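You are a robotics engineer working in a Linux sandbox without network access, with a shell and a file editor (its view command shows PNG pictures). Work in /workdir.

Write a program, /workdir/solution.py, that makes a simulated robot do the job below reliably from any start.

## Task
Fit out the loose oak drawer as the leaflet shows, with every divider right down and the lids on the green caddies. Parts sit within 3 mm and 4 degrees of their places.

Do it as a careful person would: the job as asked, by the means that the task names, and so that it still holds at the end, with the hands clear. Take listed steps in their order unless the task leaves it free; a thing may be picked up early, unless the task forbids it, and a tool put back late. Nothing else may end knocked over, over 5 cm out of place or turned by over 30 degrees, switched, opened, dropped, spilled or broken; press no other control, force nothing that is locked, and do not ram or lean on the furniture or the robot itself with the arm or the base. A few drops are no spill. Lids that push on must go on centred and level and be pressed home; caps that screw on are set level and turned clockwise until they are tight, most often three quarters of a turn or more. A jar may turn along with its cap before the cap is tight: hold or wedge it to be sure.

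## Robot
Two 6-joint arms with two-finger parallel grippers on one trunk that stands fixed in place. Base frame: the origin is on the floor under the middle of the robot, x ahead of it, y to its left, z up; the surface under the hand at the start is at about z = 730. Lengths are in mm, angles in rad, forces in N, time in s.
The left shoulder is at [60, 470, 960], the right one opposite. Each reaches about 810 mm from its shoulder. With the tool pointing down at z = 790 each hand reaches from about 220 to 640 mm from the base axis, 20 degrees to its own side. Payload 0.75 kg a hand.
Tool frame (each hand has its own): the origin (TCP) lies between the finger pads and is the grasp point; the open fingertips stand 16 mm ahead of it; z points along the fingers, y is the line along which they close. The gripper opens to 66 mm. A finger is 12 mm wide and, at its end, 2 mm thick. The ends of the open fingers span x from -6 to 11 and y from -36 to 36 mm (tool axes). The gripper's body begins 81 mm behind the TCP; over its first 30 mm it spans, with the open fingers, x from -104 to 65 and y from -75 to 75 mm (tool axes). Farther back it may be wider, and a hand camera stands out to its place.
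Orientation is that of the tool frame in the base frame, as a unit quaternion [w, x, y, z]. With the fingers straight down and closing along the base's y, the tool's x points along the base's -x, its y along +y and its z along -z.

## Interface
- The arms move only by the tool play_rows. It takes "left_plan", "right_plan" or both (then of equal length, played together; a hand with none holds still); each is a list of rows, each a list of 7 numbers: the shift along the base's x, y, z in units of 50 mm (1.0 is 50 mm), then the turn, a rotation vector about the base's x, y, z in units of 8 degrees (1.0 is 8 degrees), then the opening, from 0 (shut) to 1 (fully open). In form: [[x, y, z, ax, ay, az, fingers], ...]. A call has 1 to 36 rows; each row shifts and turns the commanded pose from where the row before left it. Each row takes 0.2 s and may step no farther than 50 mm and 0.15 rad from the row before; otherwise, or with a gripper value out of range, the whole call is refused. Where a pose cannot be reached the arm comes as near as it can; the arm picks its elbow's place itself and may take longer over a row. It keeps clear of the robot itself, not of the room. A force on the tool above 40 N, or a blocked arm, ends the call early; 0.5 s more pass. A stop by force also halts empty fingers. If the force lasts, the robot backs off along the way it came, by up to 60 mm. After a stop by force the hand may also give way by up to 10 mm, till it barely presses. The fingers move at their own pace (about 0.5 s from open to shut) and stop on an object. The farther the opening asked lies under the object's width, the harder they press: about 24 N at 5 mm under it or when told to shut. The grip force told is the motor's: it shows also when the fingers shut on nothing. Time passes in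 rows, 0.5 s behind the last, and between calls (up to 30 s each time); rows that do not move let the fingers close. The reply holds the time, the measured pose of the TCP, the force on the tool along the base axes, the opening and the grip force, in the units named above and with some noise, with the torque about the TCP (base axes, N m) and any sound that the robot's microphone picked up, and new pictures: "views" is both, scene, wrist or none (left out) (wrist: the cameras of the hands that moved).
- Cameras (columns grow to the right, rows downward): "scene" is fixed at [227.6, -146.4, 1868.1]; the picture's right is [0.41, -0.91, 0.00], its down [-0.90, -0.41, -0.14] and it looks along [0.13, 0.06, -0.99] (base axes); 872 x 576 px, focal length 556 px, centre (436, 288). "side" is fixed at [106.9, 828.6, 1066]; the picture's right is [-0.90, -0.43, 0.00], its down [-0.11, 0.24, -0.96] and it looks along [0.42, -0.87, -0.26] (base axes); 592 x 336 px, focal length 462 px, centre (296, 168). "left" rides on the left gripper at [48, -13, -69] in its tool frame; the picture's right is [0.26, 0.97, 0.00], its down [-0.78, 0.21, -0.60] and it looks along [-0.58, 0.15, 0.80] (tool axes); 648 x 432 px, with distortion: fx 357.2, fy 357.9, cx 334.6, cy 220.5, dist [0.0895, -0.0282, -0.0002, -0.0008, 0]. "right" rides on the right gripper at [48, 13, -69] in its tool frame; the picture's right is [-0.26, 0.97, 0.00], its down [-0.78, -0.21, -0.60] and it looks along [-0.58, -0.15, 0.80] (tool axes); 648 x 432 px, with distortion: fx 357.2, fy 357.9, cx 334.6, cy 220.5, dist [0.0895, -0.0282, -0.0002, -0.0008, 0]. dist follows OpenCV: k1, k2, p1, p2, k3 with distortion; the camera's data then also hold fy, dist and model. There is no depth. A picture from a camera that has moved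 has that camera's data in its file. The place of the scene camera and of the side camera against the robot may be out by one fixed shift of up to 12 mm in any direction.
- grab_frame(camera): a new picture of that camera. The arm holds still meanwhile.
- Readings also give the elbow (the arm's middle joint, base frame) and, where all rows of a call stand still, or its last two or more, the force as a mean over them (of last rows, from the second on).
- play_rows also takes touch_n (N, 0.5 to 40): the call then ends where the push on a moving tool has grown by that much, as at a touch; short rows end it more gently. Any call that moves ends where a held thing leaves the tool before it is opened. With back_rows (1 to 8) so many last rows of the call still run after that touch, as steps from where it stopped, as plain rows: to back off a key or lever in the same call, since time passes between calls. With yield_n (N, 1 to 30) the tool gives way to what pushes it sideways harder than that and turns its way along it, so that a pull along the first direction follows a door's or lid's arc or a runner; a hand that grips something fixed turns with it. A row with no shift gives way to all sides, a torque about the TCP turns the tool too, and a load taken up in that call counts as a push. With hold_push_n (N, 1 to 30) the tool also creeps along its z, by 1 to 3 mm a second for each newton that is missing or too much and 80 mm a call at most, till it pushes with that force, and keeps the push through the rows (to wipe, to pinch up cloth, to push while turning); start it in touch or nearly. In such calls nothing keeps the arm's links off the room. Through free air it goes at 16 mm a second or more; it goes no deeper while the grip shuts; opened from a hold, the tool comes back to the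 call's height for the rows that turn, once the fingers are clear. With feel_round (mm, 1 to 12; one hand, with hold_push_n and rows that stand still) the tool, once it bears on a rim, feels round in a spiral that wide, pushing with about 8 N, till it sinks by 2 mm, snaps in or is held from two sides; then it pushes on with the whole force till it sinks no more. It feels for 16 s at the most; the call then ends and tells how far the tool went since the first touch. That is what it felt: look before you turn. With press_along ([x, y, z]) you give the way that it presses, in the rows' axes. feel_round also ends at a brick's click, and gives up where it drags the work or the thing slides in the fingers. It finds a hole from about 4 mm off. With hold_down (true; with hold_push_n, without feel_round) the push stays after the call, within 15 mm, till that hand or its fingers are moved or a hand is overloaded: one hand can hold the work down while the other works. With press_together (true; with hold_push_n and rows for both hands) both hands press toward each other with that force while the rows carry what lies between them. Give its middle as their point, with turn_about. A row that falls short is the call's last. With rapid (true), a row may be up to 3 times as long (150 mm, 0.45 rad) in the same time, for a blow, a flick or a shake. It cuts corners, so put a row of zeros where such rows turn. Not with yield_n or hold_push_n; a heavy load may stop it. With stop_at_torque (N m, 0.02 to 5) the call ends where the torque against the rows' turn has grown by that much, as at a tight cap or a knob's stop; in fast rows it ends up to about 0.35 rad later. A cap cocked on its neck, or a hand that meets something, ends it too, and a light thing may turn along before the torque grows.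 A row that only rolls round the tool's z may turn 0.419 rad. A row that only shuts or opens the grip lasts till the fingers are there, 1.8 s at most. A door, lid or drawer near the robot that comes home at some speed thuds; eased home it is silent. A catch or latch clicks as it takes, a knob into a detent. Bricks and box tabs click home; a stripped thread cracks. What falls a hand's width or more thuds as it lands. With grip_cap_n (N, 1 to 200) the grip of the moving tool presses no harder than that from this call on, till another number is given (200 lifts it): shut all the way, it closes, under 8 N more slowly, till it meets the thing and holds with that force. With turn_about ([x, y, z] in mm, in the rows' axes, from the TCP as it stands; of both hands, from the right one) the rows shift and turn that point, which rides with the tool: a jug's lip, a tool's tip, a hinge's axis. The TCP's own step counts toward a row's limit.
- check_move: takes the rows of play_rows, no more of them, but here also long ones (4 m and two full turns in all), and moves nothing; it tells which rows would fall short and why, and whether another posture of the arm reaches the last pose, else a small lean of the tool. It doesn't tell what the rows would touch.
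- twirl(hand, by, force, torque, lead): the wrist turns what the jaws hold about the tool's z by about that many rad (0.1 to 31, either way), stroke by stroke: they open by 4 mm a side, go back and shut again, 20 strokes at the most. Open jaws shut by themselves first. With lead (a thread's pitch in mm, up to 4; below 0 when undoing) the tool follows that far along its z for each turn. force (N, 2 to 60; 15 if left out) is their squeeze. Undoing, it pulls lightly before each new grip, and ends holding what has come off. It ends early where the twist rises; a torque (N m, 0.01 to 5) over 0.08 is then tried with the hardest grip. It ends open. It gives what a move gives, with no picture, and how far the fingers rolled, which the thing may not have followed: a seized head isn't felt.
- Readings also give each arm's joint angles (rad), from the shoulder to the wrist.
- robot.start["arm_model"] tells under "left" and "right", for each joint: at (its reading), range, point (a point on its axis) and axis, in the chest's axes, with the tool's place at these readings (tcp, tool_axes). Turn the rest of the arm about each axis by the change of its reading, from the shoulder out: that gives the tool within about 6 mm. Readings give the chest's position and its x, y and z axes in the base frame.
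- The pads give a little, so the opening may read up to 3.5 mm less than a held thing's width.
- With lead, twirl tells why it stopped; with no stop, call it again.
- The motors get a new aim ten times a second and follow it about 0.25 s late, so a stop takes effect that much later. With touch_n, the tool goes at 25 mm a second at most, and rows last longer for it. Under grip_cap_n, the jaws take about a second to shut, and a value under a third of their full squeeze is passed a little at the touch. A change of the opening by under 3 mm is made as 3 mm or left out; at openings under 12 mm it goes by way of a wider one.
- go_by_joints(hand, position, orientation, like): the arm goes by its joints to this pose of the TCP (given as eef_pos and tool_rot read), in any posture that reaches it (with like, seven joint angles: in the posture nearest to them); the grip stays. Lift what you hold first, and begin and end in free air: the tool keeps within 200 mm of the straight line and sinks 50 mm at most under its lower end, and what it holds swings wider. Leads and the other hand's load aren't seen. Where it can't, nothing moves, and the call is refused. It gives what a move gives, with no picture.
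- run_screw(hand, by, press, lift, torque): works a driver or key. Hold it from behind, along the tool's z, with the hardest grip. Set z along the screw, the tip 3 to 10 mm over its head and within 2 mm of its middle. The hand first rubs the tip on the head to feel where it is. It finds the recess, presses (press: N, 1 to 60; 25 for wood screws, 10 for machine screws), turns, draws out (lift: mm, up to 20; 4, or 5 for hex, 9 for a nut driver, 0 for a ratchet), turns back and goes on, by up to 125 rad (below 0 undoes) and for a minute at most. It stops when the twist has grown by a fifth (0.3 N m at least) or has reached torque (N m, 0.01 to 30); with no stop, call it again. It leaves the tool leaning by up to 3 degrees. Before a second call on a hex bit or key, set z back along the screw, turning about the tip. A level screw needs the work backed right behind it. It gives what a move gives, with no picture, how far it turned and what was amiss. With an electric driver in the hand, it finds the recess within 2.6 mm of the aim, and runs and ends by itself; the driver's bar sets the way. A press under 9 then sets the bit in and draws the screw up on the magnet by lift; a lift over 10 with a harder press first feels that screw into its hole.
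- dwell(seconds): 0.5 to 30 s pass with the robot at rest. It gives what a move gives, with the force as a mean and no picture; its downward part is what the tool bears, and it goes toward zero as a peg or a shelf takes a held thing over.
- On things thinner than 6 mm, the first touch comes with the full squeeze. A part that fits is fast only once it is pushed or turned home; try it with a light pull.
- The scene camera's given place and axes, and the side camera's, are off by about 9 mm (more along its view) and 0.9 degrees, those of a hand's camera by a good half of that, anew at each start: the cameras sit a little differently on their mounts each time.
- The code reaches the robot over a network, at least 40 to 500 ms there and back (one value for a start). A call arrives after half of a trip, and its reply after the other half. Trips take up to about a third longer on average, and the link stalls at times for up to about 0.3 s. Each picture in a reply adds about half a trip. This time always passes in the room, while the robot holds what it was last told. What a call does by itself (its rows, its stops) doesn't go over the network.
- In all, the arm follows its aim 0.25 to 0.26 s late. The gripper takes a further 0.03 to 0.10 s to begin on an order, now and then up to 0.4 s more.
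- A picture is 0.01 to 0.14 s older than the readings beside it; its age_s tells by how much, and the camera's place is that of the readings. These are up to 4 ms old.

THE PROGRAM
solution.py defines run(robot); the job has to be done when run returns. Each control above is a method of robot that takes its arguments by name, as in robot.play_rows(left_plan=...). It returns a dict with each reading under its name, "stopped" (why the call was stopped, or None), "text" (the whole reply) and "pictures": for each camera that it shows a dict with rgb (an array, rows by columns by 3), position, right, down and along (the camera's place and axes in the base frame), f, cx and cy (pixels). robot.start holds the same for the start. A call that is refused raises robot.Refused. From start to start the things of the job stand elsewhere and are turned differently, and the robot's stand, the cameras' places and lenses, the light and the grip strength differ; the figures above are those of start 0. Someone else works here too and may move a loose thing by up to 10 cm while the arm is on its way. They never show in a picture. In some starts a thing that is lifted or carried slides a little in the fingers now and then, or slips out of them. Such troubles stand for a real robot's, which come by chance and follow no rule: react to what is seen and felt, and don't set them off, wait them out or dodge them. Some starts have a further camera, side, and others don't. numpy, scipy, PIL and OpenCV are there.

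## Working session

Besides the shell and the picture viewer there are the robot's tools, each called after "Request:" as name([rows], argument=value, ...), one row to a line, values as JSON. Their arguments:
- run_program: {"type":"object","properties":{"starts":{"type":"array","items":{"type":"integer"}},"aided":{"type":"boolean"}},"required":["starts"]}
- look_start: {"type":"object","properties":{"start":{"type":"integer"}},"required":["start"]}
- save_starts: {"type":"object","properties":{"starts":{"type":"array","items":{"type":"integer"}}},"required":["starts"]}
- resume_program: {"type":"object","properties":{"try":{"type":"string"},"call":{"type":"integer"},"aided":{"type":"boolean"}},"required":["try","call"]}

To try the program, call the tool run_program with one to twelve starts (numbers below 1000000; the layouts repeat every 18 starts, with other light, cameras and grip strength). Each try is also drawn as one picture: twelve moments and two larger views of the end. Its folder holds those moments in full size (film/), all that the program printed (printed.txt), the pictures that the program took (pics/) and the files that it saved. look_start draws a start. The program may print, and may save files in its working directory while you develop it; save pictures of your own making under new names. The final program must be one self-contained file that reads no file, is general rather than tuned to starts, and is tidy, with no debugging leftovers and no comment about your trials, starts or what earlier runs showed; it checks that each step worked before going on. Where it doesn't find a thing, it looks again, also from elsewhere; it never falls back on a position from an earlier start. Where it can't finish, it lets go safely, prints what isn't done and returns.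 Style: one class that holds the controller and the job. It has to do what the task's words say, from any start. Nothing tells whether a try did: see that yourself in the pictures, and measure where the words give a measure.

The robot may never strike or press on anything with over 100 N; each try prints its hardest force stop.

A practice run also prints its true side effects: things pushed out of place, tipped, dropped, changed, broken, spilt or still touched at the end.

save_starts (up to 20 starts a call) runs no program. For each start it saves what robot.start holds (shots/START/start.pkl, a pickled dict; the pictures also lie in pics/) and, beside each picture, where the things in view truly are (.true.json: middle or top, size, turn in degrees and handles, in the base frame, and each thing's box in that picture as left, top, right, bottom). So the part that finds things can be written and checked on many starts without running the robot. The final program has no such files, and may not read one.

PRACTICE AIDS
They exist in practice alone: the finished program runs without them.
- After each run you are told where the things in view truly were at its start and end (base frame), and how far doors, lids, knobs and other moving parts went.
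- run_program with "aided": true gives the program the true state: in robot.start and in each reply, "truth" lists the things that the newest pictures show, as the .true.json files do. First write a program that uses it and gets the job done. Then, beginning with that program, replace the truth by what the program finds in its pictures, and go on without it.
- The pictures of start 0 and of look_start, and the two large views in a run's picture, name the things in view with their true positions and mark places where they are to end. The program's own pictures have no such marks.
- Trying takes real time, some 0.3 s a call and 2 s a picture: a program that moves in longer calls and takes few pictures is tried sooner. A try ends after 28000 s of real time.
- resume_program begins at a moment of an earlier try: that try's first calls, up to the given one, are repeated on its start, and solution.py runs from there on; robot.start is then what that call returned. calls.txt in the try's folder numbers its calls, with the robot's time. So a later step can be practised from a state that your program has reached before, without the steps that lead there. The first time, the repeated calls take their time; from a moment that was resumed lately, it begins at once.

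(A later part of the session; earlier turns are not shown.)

```bash
cd /workdir; cat src/32_finding.py; cat dev/wrap.py dev/x0.py dev/mk.py dev/lg.py dev/sum.py dev/cl.py dev/v.py dev/dry.py
```

```text
# ---------------------------------------------------------------- finding things anywhere

# How far the tone of each material's top and sides strays, in the units of `tone`.
TONE_SPREAD = np.array([[[0.5, 0.42, 0.8], [0.85, 0.8, 1.4]]] * 5 + [[[1.5, 2.6, 1.8]] * 2, [[2.0, 1.8, 2.6]] * 2])
HUNTING_ORDER = (*OAK_DIVIDERS, "long divider", "lid", "walnut caddy", "green caddy", "short divider")
EDGE_WIDTH = 20.0        # an edge counts as much as a strip of surface this wide


def sweep(view, thing, world, mm, degrees):
    """Slides and turns a big thing over a wide range to where the picture shows its edges."""
    for count, tolerance in ((12, mm / 14), (6, 3.0)):
        steps = np.linspace(-1, 1, 2 * count + 1)
        poses = np.array([pose([x * mm, y * mm, 0]) @ thing.pose @ turn(Z, angle * degrees)
                          for x, y, angle in block(steps, steps, steps[::2])])
        samples = edge_samples(view, thing, world, 25)
        thing.pose = poses[np.concatenate([edge_support(view, thing, samples, some, tolerance)
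                                           for some in np.array_split(poses, 8)]).argmax()]
        mm, degrees = mm / 8, degrees / 5


def make_evidence(view, world):
    """A coarser view that tells for each pixel how badly each material, as a top, slope or side, explains it."""
    shrink = 2 if view.dist.any() else 1
    image = cv2.resize(view.rgb.astype(np.float32), None, fx=1 / shrink, fy=1 / shrink, interpolation=cv2.INTER_AREA)
    coarse = Record(pose=view.pose, focal=view.focal / shrink, centre=(view.centre + 0.5) / shrink - 0.5, dist=view.dist,
                    image=image, gradients={}, free=view.free[::shrink, ::shrink])
    tones, costs = tone(image / view.gain), []
    for top, side, widths in zip(tone(TOP_COLOUR), tone(SIDE_COLOUR), TONE_SPREAD):
        gaps = (tones - np.array([top, side])[:, None, None]) / widths[:, None, None]
        gaps[0, ..., 2] *= np.where(gaps[0, ..., 2] < 0, 0.6, 1)    # shadows fall on tops
        as_top, as_side = np.float32((gaps * gaps).sum(3) / 2 + np.log(widths).sum(1)[:, None, None])
        costs += [as_top, np.minimum(as_top, as_side), as_side]
    least = np.min(costs, axis=0)
    coarse.costs = np.stack([np.minimum(cost - least, 6).astype(np.float16) for cost in costs], 2)
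    coarse.costs[..., [3 * OAK, 3 * PLY]] *= image.max(2, keepdims=True) < 249    # glare takes the hue from pale wood
    coarse.rays = sight_lines(coarse, pixel_grid(coarse, 1)).astype(np.float32)
    coarse.depth, coarse.surface = np.full(image.shape[:2], np.inf), np.full(image.shape[:2], 3 * UNKNOWN, np.uint8)
    explain(coarse, world)
    coarse.free = coarse.free & (coarse.surface < 3 * UNKNOWN)
    return coarse


def surface_kind(material, up):
    return (3 * material + (up < 0.95) + (up < 0.3)).astype(np.uint8)


def explain(evidence, things):
    """Adds things to what is known in a view. Their blurred outlines tell little about other things."""
    depth, material, up = (values.reshape(evidence.depth.shape)
                           for values in cast(things, evidence.pose[:3, 3], evidence.rays))
    evidence.surface = np.where(depth < evidence.depth, surface_kind(material, up), evidence.surface)
    evidence.depth = np.minimum(depth, evidence.depth)
    known = np.take_along_axis(evidence.costs, evidence.surface[..., None], 2)[..., 0]
    evidence.outline = cv2.morphologyEx(evidence.surface, cv2.MORPH_GRADIENT, np.ones((3, 3), np.uint8)) > 0
    evidence.known = np.minimum(known, np.where(evidence.outline, 1, 3))


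def surface_samples(shape, random, count=200):
    """Random points on a part, with their normals, their materials, and whether they lie over a hollow."""
    sizes = shape.solids[:, 1] - shape.solids[:, 0]
    areas = (sizes.prod(1, keepdims=True) / sizes).ravel()
    solid, axis = np.divmod(np.searchsorted(areas.cumsum(), (np.arange(count) + 0.5) * areas.sum() / count), 3)
    share, sides = (np.arange(count)[:, None] // 2 * [0.8192, 0.6710, 0.5497] + random.random(3)) % 1, np.arange(count) % 2
    share[np.arange(count), axis] = sides
    points, normals = shape.solids[solid, 0] + share * sizes[solid], np.eye(3)[axis] * (2 * sides - 1)[:, None]

    def inside(boxes, depth):
        return (np.abs((points - depth * normals)[:, None] - boxes.mean(1)) <= np.ptp(boxes, axis=1) / 2).all(2)

    bare, under = ~inside(shape.solids, -0.1).any(1), inside(shape.boxes, 0.1)
    materials = shape.materials[under.argmax(1)][bare]
    return Record(points=points[bare], normals=normals[bare], hollow=~under.any(1)[bare],
                  materials=np.where(materials == UNKNOWN, shape.materials[0], materials), area=2 * areas.sum() / count)


def outline_samples(shape, count=110):
    """Points on a part's edges, with their directions and the faces of its main box that they lie on."""
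    spans = shape.edges[:, 1] - shape.edges[:, 0]
    ends = np.linalg.norm(spans, axis=1).cumsum()
    marks = (np.arange(count) + 0.5) * ends[-1] / count
    which = np.searchsorted(ends, marks)
    points = shape.edges[which, 1] - unit(spans[which]) * (ends[which] - marks)[:, None]
    faces = np.isclose(points, shape.solids[0, 1]) * 1.0 - np.isclose(points, shape.solids[0, 0])
    return Record(points=points, along=unit(spans[which]), faces=faces, length=ends[-1] / count)


def spots_in(evidence, points):
    """The pixels of points, and whether nothing known hides them."""
    pixels = project(evidence, points)
    distance = np.linalg.norm(points - evidence.pose[:3, 3], axis=-1)
    return pixels, lookup(evidence.free, pixels) & (distance < lookup(evidence.depth, pixels) + 3)


def support_for(evidences, surface, outline, poses, tolerance):
    """For each pose of a part: by how much it would explain the pictures better, and how much of it they show."""
    support, shown = np.zeros((2, len(poses)))
    for evidence in evidences:
        some = np.flatnonzero(lookup(evidence.near, project(evidence, poses[:, :3, 3])))
        axes = poses[some, :3, :3]
        eyes = (evidence.pose[:3, 3] - poses[some, None, :3, 3]) @ axes
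        pixels, clear = spots_in(evidence, place(poses[some], surface.points))
        weight = np.maximum((unit(eyes - surface.points) * surface.normals).sum(2), 0) * surface.area * clear
        kinds = surface_kind(surface.materials, axes[:, 2] @ surface.normals.T * ~surface.hollow)
        column, row = np.moveaxis(np.rint(pixels).astype(int) * clear[..., None], 2, 0)
        support[some] += (weight * np.maximum(evidence.known[row, column] - evidence.costs[row, column, kinds], -3)).sum(1)
        shown[some] += weight.sum(1)

        pixels, clear = spots_in(evidence, place(poses[some], outline.points))
        tangent = unit(project(evidence, place(poses[some], outline.points + outline.along)) - pixels)[..., None]
        slope = lookup(gradients(evidence, tolerance / 2), pixels)
        strength = np.maximum(np.linalg.norm(slope[:, :, 0] * tangent[:, :, 1] - slope[:, :, 1] * tangent[:, :, 0], axis=2)
                              - 1.5 * np.linalg.norm((slope * tangent).sum(2), axis=2), 0)
        clear &= ((eyes - outline.points) * outline.faces > 0).any(2)
        worth = np.minimum(strength / (strength + 18) - 0.25, np.where(lookup(evidence.outline, pixels), 0, 1))
        support[some] += EDGE_WIDTH * outline.length * (clear * worth).sum(1)
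    return support, shown


def ground_of(world, board):
    """A function that gives the height of the known things at points, a little inside their outlines."""
    origin, eye = board.pose[:2, 3] - [260, 660], board.pose[:3, 3] + 1e6 * Z
    spots = block(origin[0] + 2.5 * np.arange(290), origin[1] + 2.5 * np.arange(540), [BOARD_TOP])
    world = [thing for thing in world if thing.shape.materials[0] != UNKNOWN]
    heights = (eye[2] - cast(world, eye, unit(spots - eye))[0] * unit(eye - spots)[:, 2]).reshape(290, 540).T
    heights = cv2.erode(np.maximum(heights, 0).astype(np.float32), np.ones((3, 3), np.uint8))
    return lambda points: lookup(heights, (points[..., :2] - origin) / 2.5)


def hunt(shape, evidences, ground, seats, random):
    """The part, in a seat or resting anywhere, that best explains what nothing known explains; None without a sign."""
    def rest(poses):
        points = place(poses, shape.outline)
        poses[:, 2, 3] += (ground(points) - points[..., 2]).max(1)
        return poses

    surface, outline, sizes = surface_samples(shape, random), outline_samples(shape), np.ptp(shape.solids[0], axis=0) / 2
    levers, clues = np.sqrt(sizes @ sizes - sizes ** 2), []
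    for evidence in evidences:
        odd = (evidence.known - evidence.costs[..., 3 * shape.materials[0]] > 1.5) & evidence.free
        evidence.near = cv2.distanceTransform(np.uint8(~odd), cv2.DIST_L1, 3) < 150
        rays = evidence.rays[odd.ravel()]
        clues.append(np.c_[evidence.pose[:3, 3] + rays * evidence.depth[odd][:, None], rays])
    clues = np.concatenate(clues)
    clues = clues[(np.abs(ground(clues) - clues[:, 2]) < 60) & (clues[:, 5] < -0.2)]
    if len(clues) < 10:
        return None
    count = 6000
    spots, rays = np.split(random.choice(clues, count), 2, axis=1)
    angles = np.c_[random.uniform(0, 360, count), random.choice([0, 90, 180], count, p=[0.6, 0.3, 0.1])]
    tilts = random.normal(size=(count, 3)) * np.minimum(22 / levers, 0.5) * (random.random((count, 1)) < 0.3)
    poses = np.tile(np.eye(4), (count, 1, 1))
    poses[:, :3, :3] = (Rotation.from_euler("ZX", angles, degrees=True) * Rotation.from_rotvec(tilts)).as_matrix()
    on_top = (poses[:, 2, :3] @ surface.normals.T > 0.5) * ~surface.hollow * random.random((count, len(surface.points)))
    arms = (poses[:, :3, :3] @ surface.points[on_top.argmax(1), :, None])[..., 0]
    poses[:, :3, 3] = spots - arms
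    heights = rest(poses)[:, 2, 3] + arms[:, 2]
    poses[:, :3, 3] = spots + rays * ((heights - spots[:, 2]) / rays[:, 2])[:, None] - arms
    count = 700
    for tolerance, kept in ((6, 100), (5, 70), (4, 50), (3, 30), (2.5, 20), (2, 10), (1.5, 5), (1.5, 3), (1.5, 1)):
        support, shown = support_for(evidences, surface, outline, rest(poses), tolerance)
        tilted, overturned = np.abs(poses[:, 2, :3]).max(1) < 0.99999, poses[:, 2, 2] < 0.7
        order = np.argsort(-support * (1 - 0.1 * tilted - 0.15 * overturned * (len(shape.symmetries) == 4)))[:kept]
        poses = np.resize(poses[order], (count, 4, 4))
        steps = random.normal(size=(count, 7)) * np.exp(-4 * random.random((count, 7))) * 8 * tolerance
        steps[:kept] = 0
        tilts = steps[:, 3:6] / levers * (random.random((count, 1)) < 0.3)
        poses[:, :3, 3] += (poses[:, :3, :3] @ (steps[:, :3] * np.sqrt(sizes / sizes.max()))[..., None])[..., 0]
        poses[:, :3, :3] = (Rotation.from_rotvec(np.outer(steps[:, 6] / levers.max(), Z)).as_matrix() @ poses[:, :3, :3]
                            @ Rotation.from_rotvec(tilts).as_matrix())
    poses = np.array([poses[0]] + seats)
    support, shown = support_for(evidences, surface, outline, poses, 1.5)
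    found = make_thing(shape, poses[support.argmax()])
    found.support, found.shown = support.max(), shown[support.argmax()]
    return found


def notch_support(views, world, where, notch):
    """By how much the pictures show a gap in a divider here, and not the same wood as on both sides of it."""
    x, z = notch
    points = np.r_[block([x], (-2, 0, 2), [2 * z]), block([x], (-4, 4), z * np.array([0.5, 0.9, 1.3, 1.7]))]
    normals = np.where(np.abs(points[:, 1:2]) == 4, np.sign(points) * Y, np.sign(z) * Z) @ where[:3, :3].T
    points, support = place(where, np.r_[points, points - 7.3 * X, points + 7.3 * X]), 0.0
    for view in views:
        rays, pixels = points - view.pose[:3, 3], project(view, points)
        distance = np.linalg.norm(rays, axis=1)
        shown = lookup(view.free, pixels) & (cast(world, view.pose[:3, 3], unit(rays))[0] > distance - 1)
        weight = shown.reshape(3, -1).all(0) * np.maximum(-(unit(rays[:len(normals)]) * normals).sum(1) - 0.15, 0)
        middle, *sides = np.log(lookup(view.image, pixels) + 12).reshape(3, -1, 3)
        contrast = np.abs(sides - middle).max(2).min(0)
        support += weight @ ((contrast - 0.07) / (contrast + 0.07)) * min(view.focal[0] / distance[0], 1.5)
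    return support


def tell_notches(views, part, world):
    """Gives a divider the kind and the way round whose notches the pictures bear out; returns by what margin."""
    results, others = [], [thing for thing in world if thing is not part]
    for kind, flip in itertools.product(OAK_DIVIDERS if part.kind in OAK_DIVIDERS else [part.kind],
                                        (np.eye(4), turn(X, 180), turn(Z, 180), turn(Y, 180))):
        if flip[0, 0] > 0 or len(SHAPES[kind].symmetries) == 1:
            support = sum(notch_support(views, others, part.pose @ flip, notch) for notch in NOTCHES[kind])
            results.append((support, kind, part.pose @ flip))
    results.sort(key=lambda result: -result[0])
    support, part.kind, part.pose = results[0]
    part.shape = SHAPES[part.kind]
    return support - results[1][0]


# ======================= development wrapper (not part of the final program)
import pickle as _pk, time as _tm, traceback as _tb, zlib as _zl, base64 as _b64
np.set_printoptions(linewidth=220, suppress=True, precision=1)
NAMES={'lane divider':'lane divider','one-slot divider':'one-slot divider','long walnut divider':'long divider','short walnut divider':'short divider','painted caddy':'green caddy','walnut caddy':'walnut caddy','caddy lid':'lid','loose oak drawer':'drawer','drawer kit board':'board'}
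def from_truth(T):
    out=[]
    for x in T:
        if x['name'] not in NAMES: continue
        k=NAMES[x['name']]; P=pose(x['centre'])@turn(Z,x['yaw'])
        if k=='drawer': P=P@turn(Z,180)@pose([0,-23.5,-50])
        if k=='board': P=P@turn(Z,90)@pose([0,0,-2])
        if k=='lid': P=P@pose([0,0,-7.5])
        if x['tilt']>80: P=P@turn(X,90)
        t=make_thing(SHAPES[k],P); t.tilt=x['tilt']; t.seat=None; out.append(t)
    return out
def draw(view,things,world,scale=1.5,label=''):
    im=view.rgb.copy(); im[~view.free]=im[~view.free]//2+[40,0,40]
    im=cv2.resize(im,None,fx=scale,fy=scale,interpolation=cv2.INTER_CUBIC)
    for t in things:
        s=edge_samples(view,t,world,5)
        for u in (project(view,place(t.pose,s.points))+.5)*scale-.5: cv2.circle(im,tuple((u*16).round().astype(int)),12,(0,0,255),-1,cv2.LINE_AA,4)
    cv2.putText(im,label,(4,14),0,.5,(255,255,0))
    return im
def six(v): return np.r_[v[:3],np.degrees(v[3:])].round(1)
class Spy:
    def __init__(s,robot): s.robot=robot; s.start=robot.start; s.Refused=robot.Refused; s.calls=[]; s.n=0
    def __getattr__(s,name):
        def f(**kw):
            r=getattr(s.robot,name)(**kw); s.n+=1
            q=dict(r)
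            if q.get('pictures'): q['pictures']={c:{**p,'rgb':cv2.imencode('.png',np.asarray(p['rgb']))[1]} for c,p in q['pictures'].items()}
            s.calls.append((name,kw,q)); return r
        return f
class Dev(DrawerFitter):
    shots=0; quiet=False
    def note(s,*a):
        print('[%d t%.0f]'%(s.robot.n,s.reply['time']),*a,file=s.out,flush=True)
    def use_truth(s):
        T=from_truth(s.robot.start['truth'])
        s.board=[t for t in T if t.kind=='board'][0]; s.drawer=[t for t in T if t.kind=='drawer'][0]
        s.parts=[t for t in T if t.kind in s.grasps]; s.home=s.drawer.pose
        for p in s.parts: p.sure=True
    def look(s,arms,doubts=(),**kw):
        doubts=list(doubts); old=[t.pose for t,_ in doubts]; d0=s.drawer.pose
        views=super().look(arms,doubts,**kw)
        for v in views:
            s.shots+=1
            s.note(' look#%d'%s.shots,v.arm.hand,'agree %.2f/%d'%(v.agree,v.seen),'cam',six(offset(v.pose,v.expected)),'drawer %.2f/%d'%(s.drawer.agree,s.drawer.seen),six(offset(s.drawer.pose,d0))[[0,1,5]])
            cv2.imwrite('v%03d.jpg'%s.shots,draw(v,[s.board,s.drawer]+[t for t,_ in doubts],s.surroundings(),1.5,str(s.shots))[...,::-1])
        for (t,_),o in zip(doubts,old): s.note('   ',t.kind,'%.2f/%d'%(t.agree,t.seen),'moved',six(offset(t.pose,o)),'sd',six(np.sqrt(np.diag(t.covariance))*10)/10)
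        return views
    def true_misfit(s,kind,seat):
        T=from_truth(s.reply.get('truth') or []); dr=[t for t in T if t.kind=='drawer']; c=[t for t in T if t.kind==kind]
        if not dr or not c: return 'no truth'
        t=min(c,key=lambda t:np.linalg.norm(t.pose[:3,3]-(dr[0].pose@seat)[:3,3])); o=six(offset(inverse(dr[0].pose)@t.pose,seat)); n=len(t.shape.symmetries)
        return 'TRUE %s yaw %.1f tilt %.1f'%(o[:3],(o[5]+180/n)%(360/n)-180/n,t.tilt)
    def put_in(s,arm,seat,*a):
        s._seat=seat; p=arm.held; s.note('PUT',p.kind,arm.hand); r=super().put_in(arm,seat,*a)
        s.note('DONE',p.kind,'est',six(offset(p.seat,seat)) if p.seat is not None else None,s.true_misfit(p.kind,seat)); s._seat=None; return r
    def measure_held(s,arm,*a,**k):
        r=super().measure_held(arm,*a,**k)
        if getattr(s,'_seat',None) is not None: s.note('    est',six(offset(inverse(s.drawer.pose)@arm.held.pose,s._seat)),s.true_misfit(arm.held.kind,s._seat),'grip',six(offset(arm.grip,inverse(arm.grasp.pose))))
        return r
    def sink(s,arm,seat,*a,**k):
        s.note('  sink',np.round(a,1),'from',six(offset(inverse(s.drawer.pose)@arm.held.pose,seat))); r=super().sink(arm,seat,*a,**k)
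        s.note('  sunk to',six(offset(inverse(s.drawer.pose)@arm.held.pose,seat)),'cmd err',six(offset(s.tool(arm),tool_at(arm,arm.goal)))); return r
    def plan(s,kind,seat,*a):
        t=_tm.process_time(); p=super().plan(kind,seat,*a)
        s.note('PLAN',kind,seat[:2,3],'cost %.1f'%p.cost,*(('slide %.0f'%p.slide,p.route,p.part.pose[:3,3],'lean %.0f'%np.degrees(np.arccos(-(p.part.pose@p.way.tool)[2,2]))) if p.cost<np.inf else ()),'cpu %.1f'%(_tm.process_time()-t)); return p
    def note_hold(s,arm,part,grasp,meant):
        s.note('  pinch miss',six(offset(inverse(part.pose@meant)@s.tool(arm),np.eye(4))),s.width(arm)); super().note_hold(arm,part,grasp,meant)
    def check_hold(s,arm):
        if abs(s.width(arm)+1.5-arm.grasp.width)>2: s.note('  hold',arm.hand,s.width(arm))
        super().check_hold(arm)
    def recognise(s,views):
        t=_tm.process_time(); old=[p for p in s.parts if p.sure]; super().recognise(views); T=from_truth(s.reply.get('truth') or [])
        s.note('RECOGNISE',len(views),'cpu %.0f'%(_tm.process_time()-t),' | '.join('%s%s %.0f,%.0f,%.0f t%.0f %.2f/%d%s'%(p.kind[:5],'' if p.sure else '?',*p.pose[:3,3],np.degrees(np.arccos(np.clip(p.pose[2,2],-1,1))),p.agree,p.seen,' m%.1f'%p.margin if p.margin<np.inf else '') for p in s.parts if not any(p is o for o in old) and (len(views)>1 or old)),dict(s.missing()))
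        if len(views)==1: s.shots+=1; cv2.imwrite('v%03d.jpg'%s.shots,draw(views[0],[s.drawer]+s.parts,s.surroundings(),1.5,str(s.shots))[...,::-1])
    def attempt(s,*acts):
        def wrap(a):
            def f():
                try: a()
                except (Trouble,s.robot.Refused) as e: s.note('TROUBLE',e,'@',' '.join(x.name for x in _tb.extract_tb(e.__traceback__)[1:] if x.name not in('drive','play'))); s.troubles+=1; raise
            return f
        if s.troubles>=s.MAXT: raise RuntimeError('too many troubles')
        return super().attempt(*map(wrap,acts))
    troubles=0; MAXT=6
    def fill(s,kind,seat):
        s.checkpoint('s%d'%(13-len(s.open_seats()))); return super().fill(kind,seat)
    def put_down(s,arm): s.note('PUTDOWN',arm.held.kind); super().put_down(arm)
    def slide_drawer(s,d): super().slide_drawer(d); s.note('SLID',round(d),'drawn %.0f yaw %.1f'%(s.drawn(),heading(s.drawer.pose)))
    def checkpoint(s,name):
        st={k:v for k,v in vars(s).items() if k in('arms','scene','board','drawer','parts','home','shots')}
        class P(_pk.Pickler):
            def persistent_id(_,o):
                for k,v in SHAPES.items():
                    if o is v: return k
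                if isinstance(o,np.ndarray) and o.size>50000: return ('big',o.shape,o.dtype.str)
        with open('cp_%s_%d.pkl'%(name,s.robot.n),'wb') as f: P(f).dump(st)
    def restore(s,blob):
        import io
        class U(_pk.Unpickler):
            def persistent_load(_,k): return np.ones(k[1],k[2]) if isinstance(k,tuple) else SHAPES[k]
        st=U(io.BytesIO(_zl.decompress(_b64.b64decode(blob)))).load(); s.robot.n=CALL0
        vars(s).update(st); s.sense(s.robot.start)
def run(robot):
    spy=Spy(robot); t0=_tm.time()
    if STATE:
        class Fake:
            pass
        spy.start=dict(robot.start); spy.start['pictures']={h:dict(right=X,down=Y,along=Z,position=0*Z,rgb=np.zeros((4,4,3),np.uint8),f=1,cx=1,cy=1) for h in SIDE}
    d=Dev(spy); d.out=open('out.txt','w')
    if STATE: d.restore(STATE)
    try: main(d)
    except Exception:
        print(_tb.format_exc()[-120:]); d.note(_tb.format_exc())
    finally:
        d.note('end, real %.0f s, cpu %.0f s, MB %d'%(_tm.time()-t0,_tm.process_time(),__import__('resource').getrusage(0).ru_maxrss/1e3)); _pk.dump((dict(robot.start),spy.calls),open('calls.pkl','wb'))
def main(d):
    if STATE: d.attempt(d.fill_all,d.finish) or d.do_job()
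    else: d.do_job()
# usage: mk.py experiment [checkpoint.pkl]
import sys,glob,zlib,base64,re
s=''.join(open(f).read() for f in sorted(glob.glob('/workdir/src/*.py')))
s=s.split('\n\ndef run(robot)')[0]
s+=open('/workdir/dev/wrap.py').read()
if len(sys.argv)>2:
    s+='STATE=%r\nCALL0=%s\n'%(base64.b64encode(zlib.compress(open(sys.argv[2],'rb').read())).decode(),re.findall(r'_(\d+)\.pkl',sys.argv[2])[0])
else: s+='STATE=None\n'
s+=open('/workdir/dev/%s.py'%sys.argv[1]).read()
open('/workdir/solution.py','w').write(s); compile(s,'solution.py','exec')
# lg.py RUN a b [filter-out regex]: log lines between calls a and b
import sys,re,glob
r=glob.glob('/workdir/runs/%s*'%sys.argv[1])[0]; a,b=int(sys.argv[2]),int(sys.argv[3]); x=sys.argv[4] if len(sys.argv)>4 else 'look#|moved|sunk|sink'
for l in open(r+'/out.txt'):
    m=re.match(r'\[(\d+) ',l)
    if m and a<=int(m[1])<=b and not re.search(x,l): print(re.sub(r'\s+',' ',l).replace('[ ','[')[:150])
# sum.py RUNNO : short summary of each start of a run
import sys,glob,re
for f in sorted(glob.glob('/workdir/runs/%03d_start*/out.txt'%int(sys.argv[1]))):
    print('==',f.split('/')[-2]); line=[]
    for l in open(f):
        l=re.sub(r' +',' ',l.strip()).replace('[ ','[')
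        m=re.match(r'\[(\d+) t(\d+)\] DONE (\w+).*TRUE \[(.*)\] yaw (\S+) tilt (\S+)',l)
        if m:
            v=[float(x) for x in m[4].split()]; line.append('%s@%s'%(m[3],m[1])+('' if max(map(abs,v))<1.6 and abs(float(m[5]))<2.5 and float(m[6])<1 else '(%s y%s t%s)'%(m[4],m[5],m[6])))
        elif ' DONE ' in l: line.append(l.split()[3]+'@'+l[1:].split()[0]+'?')
        elif ' sink ' in l: line.append('.')
        elif re.search('SLID|NUDGE|PUTDOWN',l): line.append('<'+l.split('] ')[1]+'>')
        elif re.search(r'TROUBLE|Error|end, real',l) or 'RECOG' in l and ('?' in l or '{}' not in l) and 'RECOGNISE 1 ' not in l:
            if 'RECOG' in l: l=l.split(' cpu')[0]+' '+' | '.join(x for x in l.split(' | ') if '?' in x)[-150:]+(l[l.rindex('{'):] if '{}' not in l else '')
            print(' '.join(line).replace('. ','.')+'\n'*bool(line)+'  '+l[:230]); line=[]
# cl.py RUN a b [name]: raw calls
import pickle,numpy as np,sys,glob,re
st,c=pickle.load(open(glob.glob('/workdir/runs/%s*'%sys.argv[1])[0]+'/calls.pkl','rb')); name=sys.argv[4] if len(sys.argv)>4 else 'loose oak drawer'
o=int(re.match(r'\[(\d+)',open(glob.glob('/workdir/runs/%s*'%sys.argv[1])[0]+'/out.txt').readlines()[-1])[1])-len(c)
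for i in range(int(sys.argv[2]),int(sys.argv[3])+1):
    n,k,q=c[i-1-o]; h='left' if 'left_plan' in k else 'right'
    print(i,h[0],len(k[h+'_plan']),'t%.0f'%q['time'],q[h+'_eef_pos'],'w',q[h+'_gripper_width'],'F',np.round(q[h+'_wrist_force']).astype(int),(q['stopped'] or '')[:60],*[ (x['centre'],x['yaw'],x['tilt']) for x in q.get('truth') or [] if x['name']==name and q.get('pictures')], np.round(np.sum(k[h+'_plan'],0)[:3]*50).astype(int))
# v.py RUN n n n -> pics/a.png
import sys,cv2,numpy as np,glob
r=glob.glob('/workdir/runs/%s*'%sys.argv[1])[0] if sys.argv[1]!='fake' else '/workdir/fake'
ims=[cv2.imread('%s/v%03d.jpg'%(r,int(n))) for n in sys.argv[2:]]
sc=1 if len(ims)==1 else .8 if len(ims)<=4 else .55; cols=1 if len(ims)==1 else 2 if len(ims)<=4 else 3
ims=[cv2.resize(i,(int(972*sc),int(648*sc)),interpolation=cv2.INTER_AREA) for i in ims]
while len(ims)%cols: ims.append(ims[0]*0)
cv2.imwrite('/workdir/pics/a.png',np.vstack([np.hstack(ims[i:i+cols]) for i in range(0,len(ims),cols)]))
# planner dry run on true layouts
exec(open('dev/lib.py').read())
import time
def fitter(s):
    st=pickle.load(open(f'shots/{s}/start.pkl','rb')); d=DrawerFitter(Record(start=st)); T=truth(s)
    d.board=[t for t in T if t.kind=='board'][0]; d.drawer=[t for t in T if t.kind=='drawer'][0]; d.home=d.drawer.pose
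    d.parts=[t for t in T if t.kind in KIT]
    for p in d.parts:
        if p.tilt>50: p.pose=p.pose@turn(X,p.tilt)
    return d
if __name__=='__main__' and sys.argv[0].endswith('dry.py'):
  for s in map(int,sys.argv[1:]):
    d=fitter(s); line=[]; t0=time.time()
    for _ in range(30):
        if not d.open_seats(): break
        kind,seat=d.open_seats()[0]; p=d.plan(kind,seat)
        if p.cost==np.inf:
            line.append(kind[:2]+' NONE'); q=[q for q in d.parts if q.kind==kind and q.seat is None][0]; q.seat=seat
        elif p.slide: line.append('<%d>'%p.slide); d.drawer.pose=pose(-p.slide*X)@d.drawer.pose
        else:
            p.part.seat=p.seat; g=d.grasps[kind][p.route[0][1]]; sk=np.degrees(np.linalg.norm(offset(p.way.tool,g.pose)[3:]))
            if p.cost>2.5: line.append('%s %s %.1f%s'%(kind[:2],''.join(h[0] for h,_ in p.route),p.cost,'*%.0f'%sk if sk>1 else ''))
        d.carry_fitted()
    print(s,' | '.join(line),'%.0fs'%(time.time()-t0),flush=True)
```

```bash
cd /workdir; python3 dev/lg.py 025_start27 300 345 'moved|sunk|sink'; python3 dev/cl.py 025_start27 326 338 'painted caddy'
```

```text
[300 t859] PUT green caddy right 
[303 t870] look#114 left agree 0.91/318 cam [-0.1 0.3 0.1 0.1 0. -0. ] drawer 0.97/226 [-0.5 -0.4 0.1] 
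[303 t870] look#115 right agree 0.75/115 cam [-0.3 -0.1 -0.2 -0. -0.1 0. ] drawer 0.97/226 [-0.5 -0.4 0.1] 
[303 t870] est [0.7 -0.4 76.5 -3.2 -0.1 -0.3] TRUE [0.4 -0.1 76. ] yaw -1.0 tilt 2.0 grip [-2.7 0.7 -3.5 0. -1.4 0.2] 
[305 t873] look#116 left agree 0.87/292 cam [0. -0. 0.3 -0. -0. -0. ] drawer 0.97/164 [0.1 -0.2 0. ] 
[305 t873] look#117 right agree 0.73/94 cam [0. 0.4 0.1 -0.2 -0.2 0.1] drawer 0.97/164 [0.1 -0.2 0. ] 
[305 t873] est [-0.5 -1.6 54.3 -0.5 -0.3 -0.4] TRUE [-0.5 -1.1 54. ] yaw -1.0 tilt 1.0 grip [-2.9 0.3 -3.4 0.1 -1.9 0.2] 
[310 t885] look#118 left agree 0.86/309 cam [0.3 0.1 -0.1 -0. 0. 0.1] drawer 0.96/151 [0.4 0.1 -0.1] 
[310 t885] look#119 right agree 0.79/59 cam [-0.1 -0.3 -0.2 -0. -0. 0. ] drawer 0.96/151 [0.4 0.1 -0.1] 
[310 t885] est [0.8 1.1 33.9 1.4 -0.3 0.3] TRUE [1.4 1. 34. ] yaw 0.0 tilt 1.0 grip [-2.9 0.3 -3.4 0.1 -1.9 0.2] 
[312 t892] look#120 left agree 0.92/297 cam [0.2 0.1 -0.1 0. 0. -0. ] drawer 0.98/147 [-0.2 0. 0.1] 
[312 t892] look#121 right agree 0.78/52 cam [-0.4 -0.4 -0.3 0. -0. 0. ] drawer 0.98/147 [-0.2 0. 0.1] 
[312 t892] est [0.5 -0.7 18.1 1.1 -0.1 0.1] TRUE [1.5 -1. 18. ] yaw 0.0 tilt 1.0 grip [-2.9 0.3 -3.4 0.1 -1.9 0.2] 
[314 t900] look#122 left agree 0.92/291 cam [0.2 -0.2 -0. 0. 0. 0. ] drawer 0.98/145 [-0.2 -0.1 0.1] 
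[314 t900] look#123 right agree 0.77/65 cam [0.2 0. -0.2 0. -0. 0. ] drawer 0.98/145 [-0.2 -0.1 0.1] 
[314 t900] est [0.2 -1.1 6.1 0.3 0. 0. ] TRUE [1.5 -1. 6. ] yaw 0.0 tilt 1.0 grip [-2.9 0.3 -3.4 0.1 -1.9 0.2] 
[316 t903] look#124 left agree 0.92/281 cam [0. -0.3 0.1 -0.1 0. -0. ] drawer 0.97/138 [0.1 -0.1 -0.1] 
[316 t903] look#125 right agree 0.81/52 cam [-0.2 -0.2 -0.5 -0. 0. 0. ] drawer 0.97/138 [0.1 -0.1 -0.1] 
[316 t903] est [0.2 -0.1 -0.2 0.5 -0.3 0.2] TRUE [0.5 -1.1 0. ] yaw 0.0 tilt 0.0 grip [-2.9 0.3 -3.4 0.1 -1.9 0.2] 
[321 t911] look#126 left agree 0.91/343 cam [0.1 -0. -0.2 -0. -0. 0.1] drawer 0.96/182 [0.3 -0.1 -0. ] 
[321 t911] look#127 right agree 0.88/129 cam [0.3 -0. -0. -0. -0. -0. ] drawer 0.96/182 [0.3 -0.1 -0. ] 
[321 t911] DONE green caddy est [-0.4 0.1 0.1 0. 0. 0.1] TRUE [0.5 -1.1 0. ] yaw 0.0 tilt 0.0 
[321 t911] PLAN green caddy [-97.5 -106.5] cost 3.0 slide -133 (('right', 144),) [486.2 -323.1 767.5] lean 0 cpu 3.4 
[323 t920] look#128 right agree 0.96/117 cam [0.4 -0.2 -0.4 0. 0.1 -0. ] drawer 0.96/115 [-0.1 0.3 0. ] 
[333 t938] TROUBLE the right arm was stopped: stopped in row 4 (right hand): the force on the tool passed its limit at 40 N (the readings are from aft
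[339 t956] TROUBLE the drawer is not in sight @ survey review 
[340 t956] RECOGNISE 1 cpu 0 {} 
[340 t956] PLAN green caddy [-97.5 -106.5] cost 0.6 slide 0 (('right', 144),) [486.2 -323.1 767.5] lean 0 cpu 0.8 
[342 t964] look#130 right agree 0.84/273 cam [-0.5 0.2 -0.2 -0.1 -0.1 -0. ] drawer 0.00/0 [0. 0. 0.] 
326 r 2 t924 [308.2, -67.6, 819.8] w 34.0 F [ 0  0 -6]  [ 3  4 22]
327 r 2 t926 [306.3, -72.1, 814.4] w 34.0 F [1 1 3]  [ -6 -11 -28]
328 r 3 t927 [309.2, -64.4, 804.1] w 34.0 F [-3 -5  3]  [ 5 13 -7]
329 r 2 t928 [309.5, -61.2, 796.3] w 34.0 F [-4 -6  3]  [ 0  3 -8]
330 r 1 t929 [309.6, -60.4, 793.3] w 34.0 F [-3 -6  3]  [ 0  1 -4]
331 r 2 t931 [309.2, -59.8, 793.1] w 11.9 F [ -7 -11   4]  [0 0 0]
332 r 22 t936 [423.8, -46.0, 793.9] w 11.9 F [-26 -13  11]  [136  -2   0]
333 r 4 t938 [435.3, -39.0, 794.0] w 12.1 F [-5 -7  4] stopped in row 4 (right hand): the force on the tool passed  [22  0  0]
334 r 1 t939 [435.3, -39.1, 794.0] w 12.0 F [-2 -2  2]  [0 0 0]
335 r 2 t940 [435.2, -39.2, 792.6] w 22.0 F [-6 -5 -1]  [0 0 0]
336 r 7 t942 [436.2, -58.2, 845.6] w 22.0 F [ 8 10 -3]  [  1 -22  64]
337 l 29 t949 [255.8, 606.0, 1047.5] w 66.0 F [6 3 3]  [-247  609  156]
338 r 28 t956 [238.2, -598.0, 1045.6] w 22.0 F [ 6 -4  2]  [-206 -540  178]
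```

```bash
cd /workdir; python3 dev/lg.py 025_start33 60 290 'moved|sunk|look#' | cut -c1-140
```

```text
[61 t234] est [-0.5 -0.1 53.2 -0.1 -0.2 -0. ] TRUE [-1. 0.5 53. ] yaw 0.0 tilt 0.0 grip [1.1 0.5 -1.5 0. 0. -0. ] 
[64 t238] sink [49. 35. 2.] from [-0.8 0.8 49.4 0.1 -0. 0. ] 
[66 t244] est [1.2 0.7 35.7 0.1 -0.6 -0.3] TRUE [0. 0.5 36. ] yaw 0.0 tilt 1.0 grip [1.1 0.5 -1.5 0. 0. -0. ] 
[66 t244] sink [35. 21. 2.] from [1.2 0.7 35.7 0.1 -0.6 -0.3] 
[68 t251] est [0.9 1.3 22.9 -0.2 -0.4 -0.3] TRUE [0. 1.5 23. ] yaw 0.0 tilt 1.0 grip [1.1 0.5 -1.5 0. 0. -0. ] 
[68 t251] sink [21. 7. 2.] from [0.9 1.3 22.9 -0.2 -0.4 -0.3] 
[70 t258] est [1.1 0.7 7.9 -0.6 -0.1 -0.1] TRUE [0. 1.5 9. ] yaw 0.0 tilt 1.0 grip [0.3 0.2 -0.8 0.3 -1. -0.2] 
[70 t258] sink [7. -3. 0.] from [1.1 0.7 7.9 -0.6 -0.1 -0.1] 
[72 t261] est [1.1 -0.5 -0.9 -0. -0.3 -0.3] TRUE [0. 0.5 0. ] yaw 0.0 tilt 0.0 grip [0.3 0.2 -0.8 0.3 -1. -0.2] 
[77 t269] DONE one-slot divider est [0.9 0.1 -0.6 -0. 0.2 -0.3] TRUE [0. 0.5 0. ] yaw 0.0 tilt 0.0 
[77 t269] PLAN lane divider [65. 0.] cost 3.3 slide 0 (('left', 72), ('right', 105)) [476.1 211.1 759.1] lean 12 cpu 1.9 
[85 t288] pinch miss [-0.1 -0.2 1.3 -0.2 0.1 -0.2] 7.3 
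[98 t329] pinch miss [-0.2 -0.4 0.1 -0.2 0.1 -0.3] 7.3 
[101 t334] PUT lane divider right 
[104 t345] est [0.7 -1.7 76.8 0.7 -0.2 -0.2] TRUE [0. -1.5 77. ] yaw 0.0 tilt 1.0 grip [0.6 0.5 -1. -0. 0.1 -0.1] 
[106 t349] est [-0.5 -1.3 52.5 -0.5 -0.5 0.3] TRUE [0. -1.5 53. ] yaw 0.0 tilt 1.0 grip [-0.1 0.5 -0.7 -0.2 0.2 -0.2] 
[107 t351] sink [49. 35. 2.] from [-0.7 0.5 49.5 -0.3 0.2 0.1] 
[109 t357] est [0.2 -0.4 31.7 -4.7 0. 0.3] TRUE [0. 0.5 32. ] yaw 0.0 tilt 5.0 grip [-1.5 0.3 1.7 -0.3 -4.6 -0.6] 
[112 t362] est [-0.5 -0.9 40.9 -0.7 0.2 0.1] TRUE [0. -0.5 41. ] yaw 0.0 tilt 1.0 grip [-1.6 0.1 2.1 -0.4 -4.8 -0.9] 
[115 t366] sink [47.1 33.1 2.6] from [1.2 -0.4 49. 0. -0.4 0.1] 
[117 t372] est [0.3 -0.5 33.1 -4.2 0.1 0.2] TRUE [0. 0.5 33. ] yaw 0.0 tilt 4.0 grip [-3. -0. 4. -0.3 -9.2 -0.9] 
[119 t376] est [-0.5 0.2 53.5 0.2 0.1 -0.3] TRUE [0. 0.5 53. ] yaw 0.0 tilt 0.0 grip [-3. -0.1 4.2 -0.1 -9.3 -0.8] 
[121 t379] sink [47.4 33.4 3.1] from [-0.3 -0. 47.6 0.2 0. 0. ] 
[123 t385] est [5.1 -4.2 35.1 -4.1 -0.5 -1.5] TRUE [5. -3.5 35. ] yaw -2.0 tilt 4.0 grip [-5.1 0.4 6.1 -0.7 -13.7 -0.1] 
[126 t390] est [2.7 -2.7 52.5 -4.4 -0.6 -1. ] TRUE [3. -3.5 52. ] yaw -1.0 tilt 4.0 grip [-6.3 0.8 7.6 -1.2 -18.1 0.3] 
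[129 t394] sink [49.1 35.1 3.6] from [1.6 -3. 51.1 0.1 0.2 -0.4] 
[131 t402] est [1.6 -3.8 40.8 -1.8 -0.6 0.3] TRUE [2. -3.5 41. ] yaw 0.0 tilt 2.0 grip [-8. 0.3 7.5 -0.9 -20.1 -0.1] 
[134 t410] est [-3.3 6.6 75.7 -11.8 -0.1 -0.2] TRUE [-3. 6.5 76. ] yaw 0.0 tilt 12.0 grip [-13.4 1. 11.3 -1.6 -32.5 0.4] 
[137 t416] est [-2.8 6.6 55.4 -0.7 0.1 0.3] TRUE [-2. 6.5 55. ] yaw 0.0 tilt 1.0 grip [-14. 0.9 11.8 -1.3 -33.9 0.3] 
[139 t420] sink [49. 35. 2.] from [-0. -0.3 49.7 0.2 0. -0.1] 
[141 t426] est [-3.1 3.9 39.5 2.4 -0.1 1.7] TRUE [-2. 3.5 39. ] yaw 2.0 tilt 2.0 grip [-12.7 0.4 11.3 -0.6 -31.5 -0.2] 
[144 t430] est [-0.6 0.3 55. 0.8 -0.2 0.2] TRUE [0. 0.5 55. ] yaw 0.0 tilt 1.0 grip [-12.6 0.2 10.9 -0.7 -30.6 -0.2] 
[147 t435] sink [49.5 35.5 2.6] from [-1.5 1.9 50.6 -0.5 -0.1 0.3] 
[149 t441] est [1.6 -1.5 33.1 -5. -0.4 0.6] TRUE [2. -2.5 33. ] yaw 1.0 tilt 5.0 grip [-14.9 -0.2 12.6 -0.1 -35.7 -0.7] 
[152 t446] est [-0.5 0.4 52.8 -1.2 0.2 0.4] TRUE [0. 0.5 53. ] yaw 1.0 tilt 1.0 grip [-15.8 -0.5 12.6 0.5 -36.9 -1. ] 
[155 t451] sink [49.2 35.2 3.1] from [1.9 -0.9 52.1 -0.1 -0.2 0.1] 
[157 t457] est [-1.5 4.2 37.2 3.4 -0.4 -1.2] TRUE [-1. 4.5 37. ] yaw -1.0 tilt 3.0 grip [-13.5 0.4 12.1 -0.7 -33.3 -0.1] 
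[159 t460] est [-0.6 0.6 59.2 9.5 0.3 -0.8] TRUE [0. 1.5 59. ] yaw -1.0 tilt 9.0 grip [-9.5 0.5 9.2 -1. -23.7 0.5] 
[162 t465] sink [49.5 35.5 3.6] from [-0.3 1.2 51.2 0.1 -0.1 0.1] 
[164 t473] est [1.3 -3.7 33.3 -4.8 -0.4 0.1] TRUE [1. -4.5 33. ] yaw 0.0 tilt 5.0 grip [-11.4 0.4 11.3 -0.9 -28.5 0.1] 
[167 t481] est [-1. -0.8 79.1 -0.3 0.1 -0.1] TRUE [-1. -0.5 79. ] yaw 0.0 tilt 1.0 grip [-12.2 0.3 11.3 -0.8 -28.8 0.2] 
[170 t486] est [-0.5 -1.8 50.3 -0.3 0.2 -0.2] TRUE [0. -1.5 51. ] yaw 0.0 tilt 1.0 grip [-12.4 0.5 11.2 -0.9 -28.8 0.1] 
[173 t490] sink [49. 35. 2.] from [0.5 0.6 52.9 0. -0.5 0.2] 
[175 t496] est [-0.8 -0.6 31.5 -2.2 0. 0.1] TRUE [-1. -0.5 32. ] yaw 0.0 tilt 2.0 grip [-13.2 0.4 11.7 -0.8 -30.9 0.3] 
[175 t496] sink [35. 21. 2.] from [-0.8 -0.6 31.5 -2.2 0. 0.1] 
[177 t504] est [-0.1 -0.9 19.6 -1.3 -0.3 0. ] TRUE [0. -0.5 20. ] yaw 0.0 tilt 1.0 grip [-13.7 0.4 12.2 -0.7 -32.3 0.2] 
[177 t504] sink [21. 7. 2.] from [-0.1 -0.9 19.6 -1.3 -0.3 0. ] 
[179 t511] est [-1.1 -1.5 4.3 -0.9 0.1 0.1] TRUE [-1. -0.5 5. ] yaw 0.0 tilt 1.0 grip [-14.4 0.1 12.4 -0.3 -33.1 -0. ] 
[179 t511] sink [7. -3. 0.] from [-1.1 -1.5 4.3 -0.9 0.1 0.1] 
[181 t514] est [-0.2 0. 4.5 -0.4 -0.4 -0. ] TRUE [0. 0.5 5. ] yaw 0.0 tilt 1.0 grip [-14.4 0.1 12.4 -0.3 -33.1 -0. ] 
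[186 t522] DONE lane divider est [0.3 -0.2 -0.5 0.1 -0.2 -0.1] TRUE [0. 0.5 0. ] yaw 0.0 tilt 0.0 
[186 t522] PLAN lane divider [-65. 0.] cost 2.1 slide 0 (('left', 72),) [476.1 266. 759.1] lean 12 cpu 0.9 
[196 t543] pinch miss [0.5 -0.1 -0.2 0.3 0.1 -0. ] 7.3 
[197 t545] PUT lane divider left 
[202 t573] est [2.9 -2.2 67.6 -0.1 -1. 0.8] TRUE [3. -3.5 67. ] yaw 1.0 tilt 1.0 grip [1.2 -0.4 0. -0.1 0.2 -0.2] 
[204 t577] est [0. 0.6 51.7 -0.2 -0.5 0.2] TRUE [0. -0.5 51. ] yaw 1.0 tilt 0.0 grip [1.1 -0.5 0.4 0.1 0.2 -0.2] 
[206 t580] sink [49. 35. 2.] from [0.7 -0.1 51.1 -0.3 0. 0.2] 
[208 t586] est [0.1 0.5 37. -2.4 -0.4 -0.1] TRUE [-1. -0.5 37. ] yaw 0.0 tilt 2.0 grip [1.9 -0.3 -2.2 0.4 2.6 0.1] 
[210 t590] est [-2. 0.1 50.7 0. -0. -0.5] TRUE [-3. -1.5 50. ] yaw 0.0 tilt 1.0 grip [1.7 -0.4 -2.2 0.5 2.7 -0. ] 
[213 t594] sink [46.8 32.8 2.6] from [-2.2 2.5 43.4 0.7 0.6 -0.4] 
[215 t600] est [0.3 0.6 40.8 -2.7 0.3 -0.1] TRUE [-1. -0.5 41. ] yaw 0.0 tilt 3.0 grip [2.5 0.5 -4.4 0.3 5.2 0.7] 
[218 t605] est [-1. 0.3 61.1 -0.1 0.5 0.5] TRUE [-2. -0.5 61. ] yaw 1.0 tilt 1.0 grip [2.4 -0.2 -4.8 0.3 5.3 0.1] 
[221 t610] sink [51.4 37.4 3.1] from [-1.1 2.4 49.9 0.6 0.5 -0.1] 
[223 t616] est [1. -0.4 40.5 -0.4 0.2 0. ] TRUE [0. -1.5 41. ] yaw 0.0 tilt 1.0 grip [2.4 -0.2 -4.8 0.3 5.3 0.1] 
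[223 t616] sink [37.4 23.4 3.1] from [1. -0.4 40.5 -0.4 0.2 0. ] 
[225 t623] est [1. 0.4 26.6 -0.5 -0.1 0.2] TRUE [0. -0.5 27. ] yaw 0.0 tilt 1.0 grip [2.4 -0.2 -4.8 0.3 5.3 0.1] 
[225 t623] sink [23.4 9.4 3.1] from [1. 0.4 26.6 -0.5 -0.1 0.2] 
[227 t631] est [0.4 0.5 13.1 -0.3 -0.3 0.2] TRUE [0. -0.5 13. ] yaw 0.0 tilt 1.0 grip [2.4 -0.2 -4.8 0.3 5.3 0.1] 
[227 t631] sink [9.4 -3. 0. ] from [0.4 0.5 13.1 -0.3 -0.3 0.2] 
[229 t634] est [1. 0.3 -0.5 0.1 0.2 0.1] TRUE [0. -0.5 0. ] yaw 0.0 tilt 1.0 grip [2.4 -0.2 -4.8 0.3 5.3 0.1] 
[234 t643] DONE lane divider est [0.5 0.4 -0.1 0. -0.2 -0. ] TRUE [0. -0.5 0. ] yaw 0.0 tilt 0.0 
[234 t643] PLAN long divider [0. -74.] cost 3.1 slide 0 (('left', 77), ('right', 116)) [537.1 362.1 754.9] lean 20 cpu 1.8 
[242 t660] pinch miss [-0.4 0.2 1.1 0.1 0.2 -0.1] 7.3 
[244 t665] TROUBLE the right arm was stopped: stopped in row 9 (left hand): the held thing left the tool; the commanded pose is now the meas
[250 t679] RECOGNISE 1 cpu 4 long ? 517,376,748 t70 0.74/54 m3.2 {} 
[252 t691] RECOGNISE 2 cpu 5 long 518,375,746 t98 0.67/205 m13.7 {} 
[252 t691] PLAN long divider [0. -74.] cost 3.4 slide 0 (('left', 397), ('right', 113)) [517.7 375.2 745.8] lean 9 cpu 1.4 
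[260 t710] pinch miss [0.7 -0.5 1.4 0.3 0.2 0.2] 31.1 
[274 t743] pinch miss [0.8 0.2 2.8 -0.4 -0.4 -0. ] 7.3 
[277 t748] PUT long divider right 
[280 t760] est [4.9 1.3 79.9 -0.4 -0.8 -0.1] TRUE [5. 1.5 79. ] yaw 0.0 tilt 1.0 grip [-2.2 -0.2 -3. 0.3 -0. -0.1] 
[282 t763] est [-1.3 -1.6 52.4 -0.6 0.1 -0.1] TRUE [-1. -2.5 52. ] yaw 0.0 tilt 1.0 grip [-2.2 -0.3 -2.7 0.3 0. -0.1] 
[285 t767] sink [49. 35. 2.] from [0.5 -0.1 49.5 0.1 -0.1 -0.1] 
[287 t773] est [0.6 0.9 37. 0.3 -0.4 -0. ] TRUE [1. 0.5 37. ] yaw 0.0 tilt 0.0 grip [-2.2 -0.3 -2.7 0.3 0. -0.1] 
[287 t773] sink [35. 21. 2.] from [0.6 0.9 37. 0.3 -0.4 -0. ] 
[289 t780] est [1. 1. 23.4 0. -0.2 -0.1] TRUE [1. 0.5 23. ] yaw 0.0 tilt 0.0 grip [-2.2 -0.3 -2.7 0.3 0. -0.1] 
[289 t780] sink [21. 7. 2.] from [1. 1. 23.4 0. -0.2 -0.1] 
```

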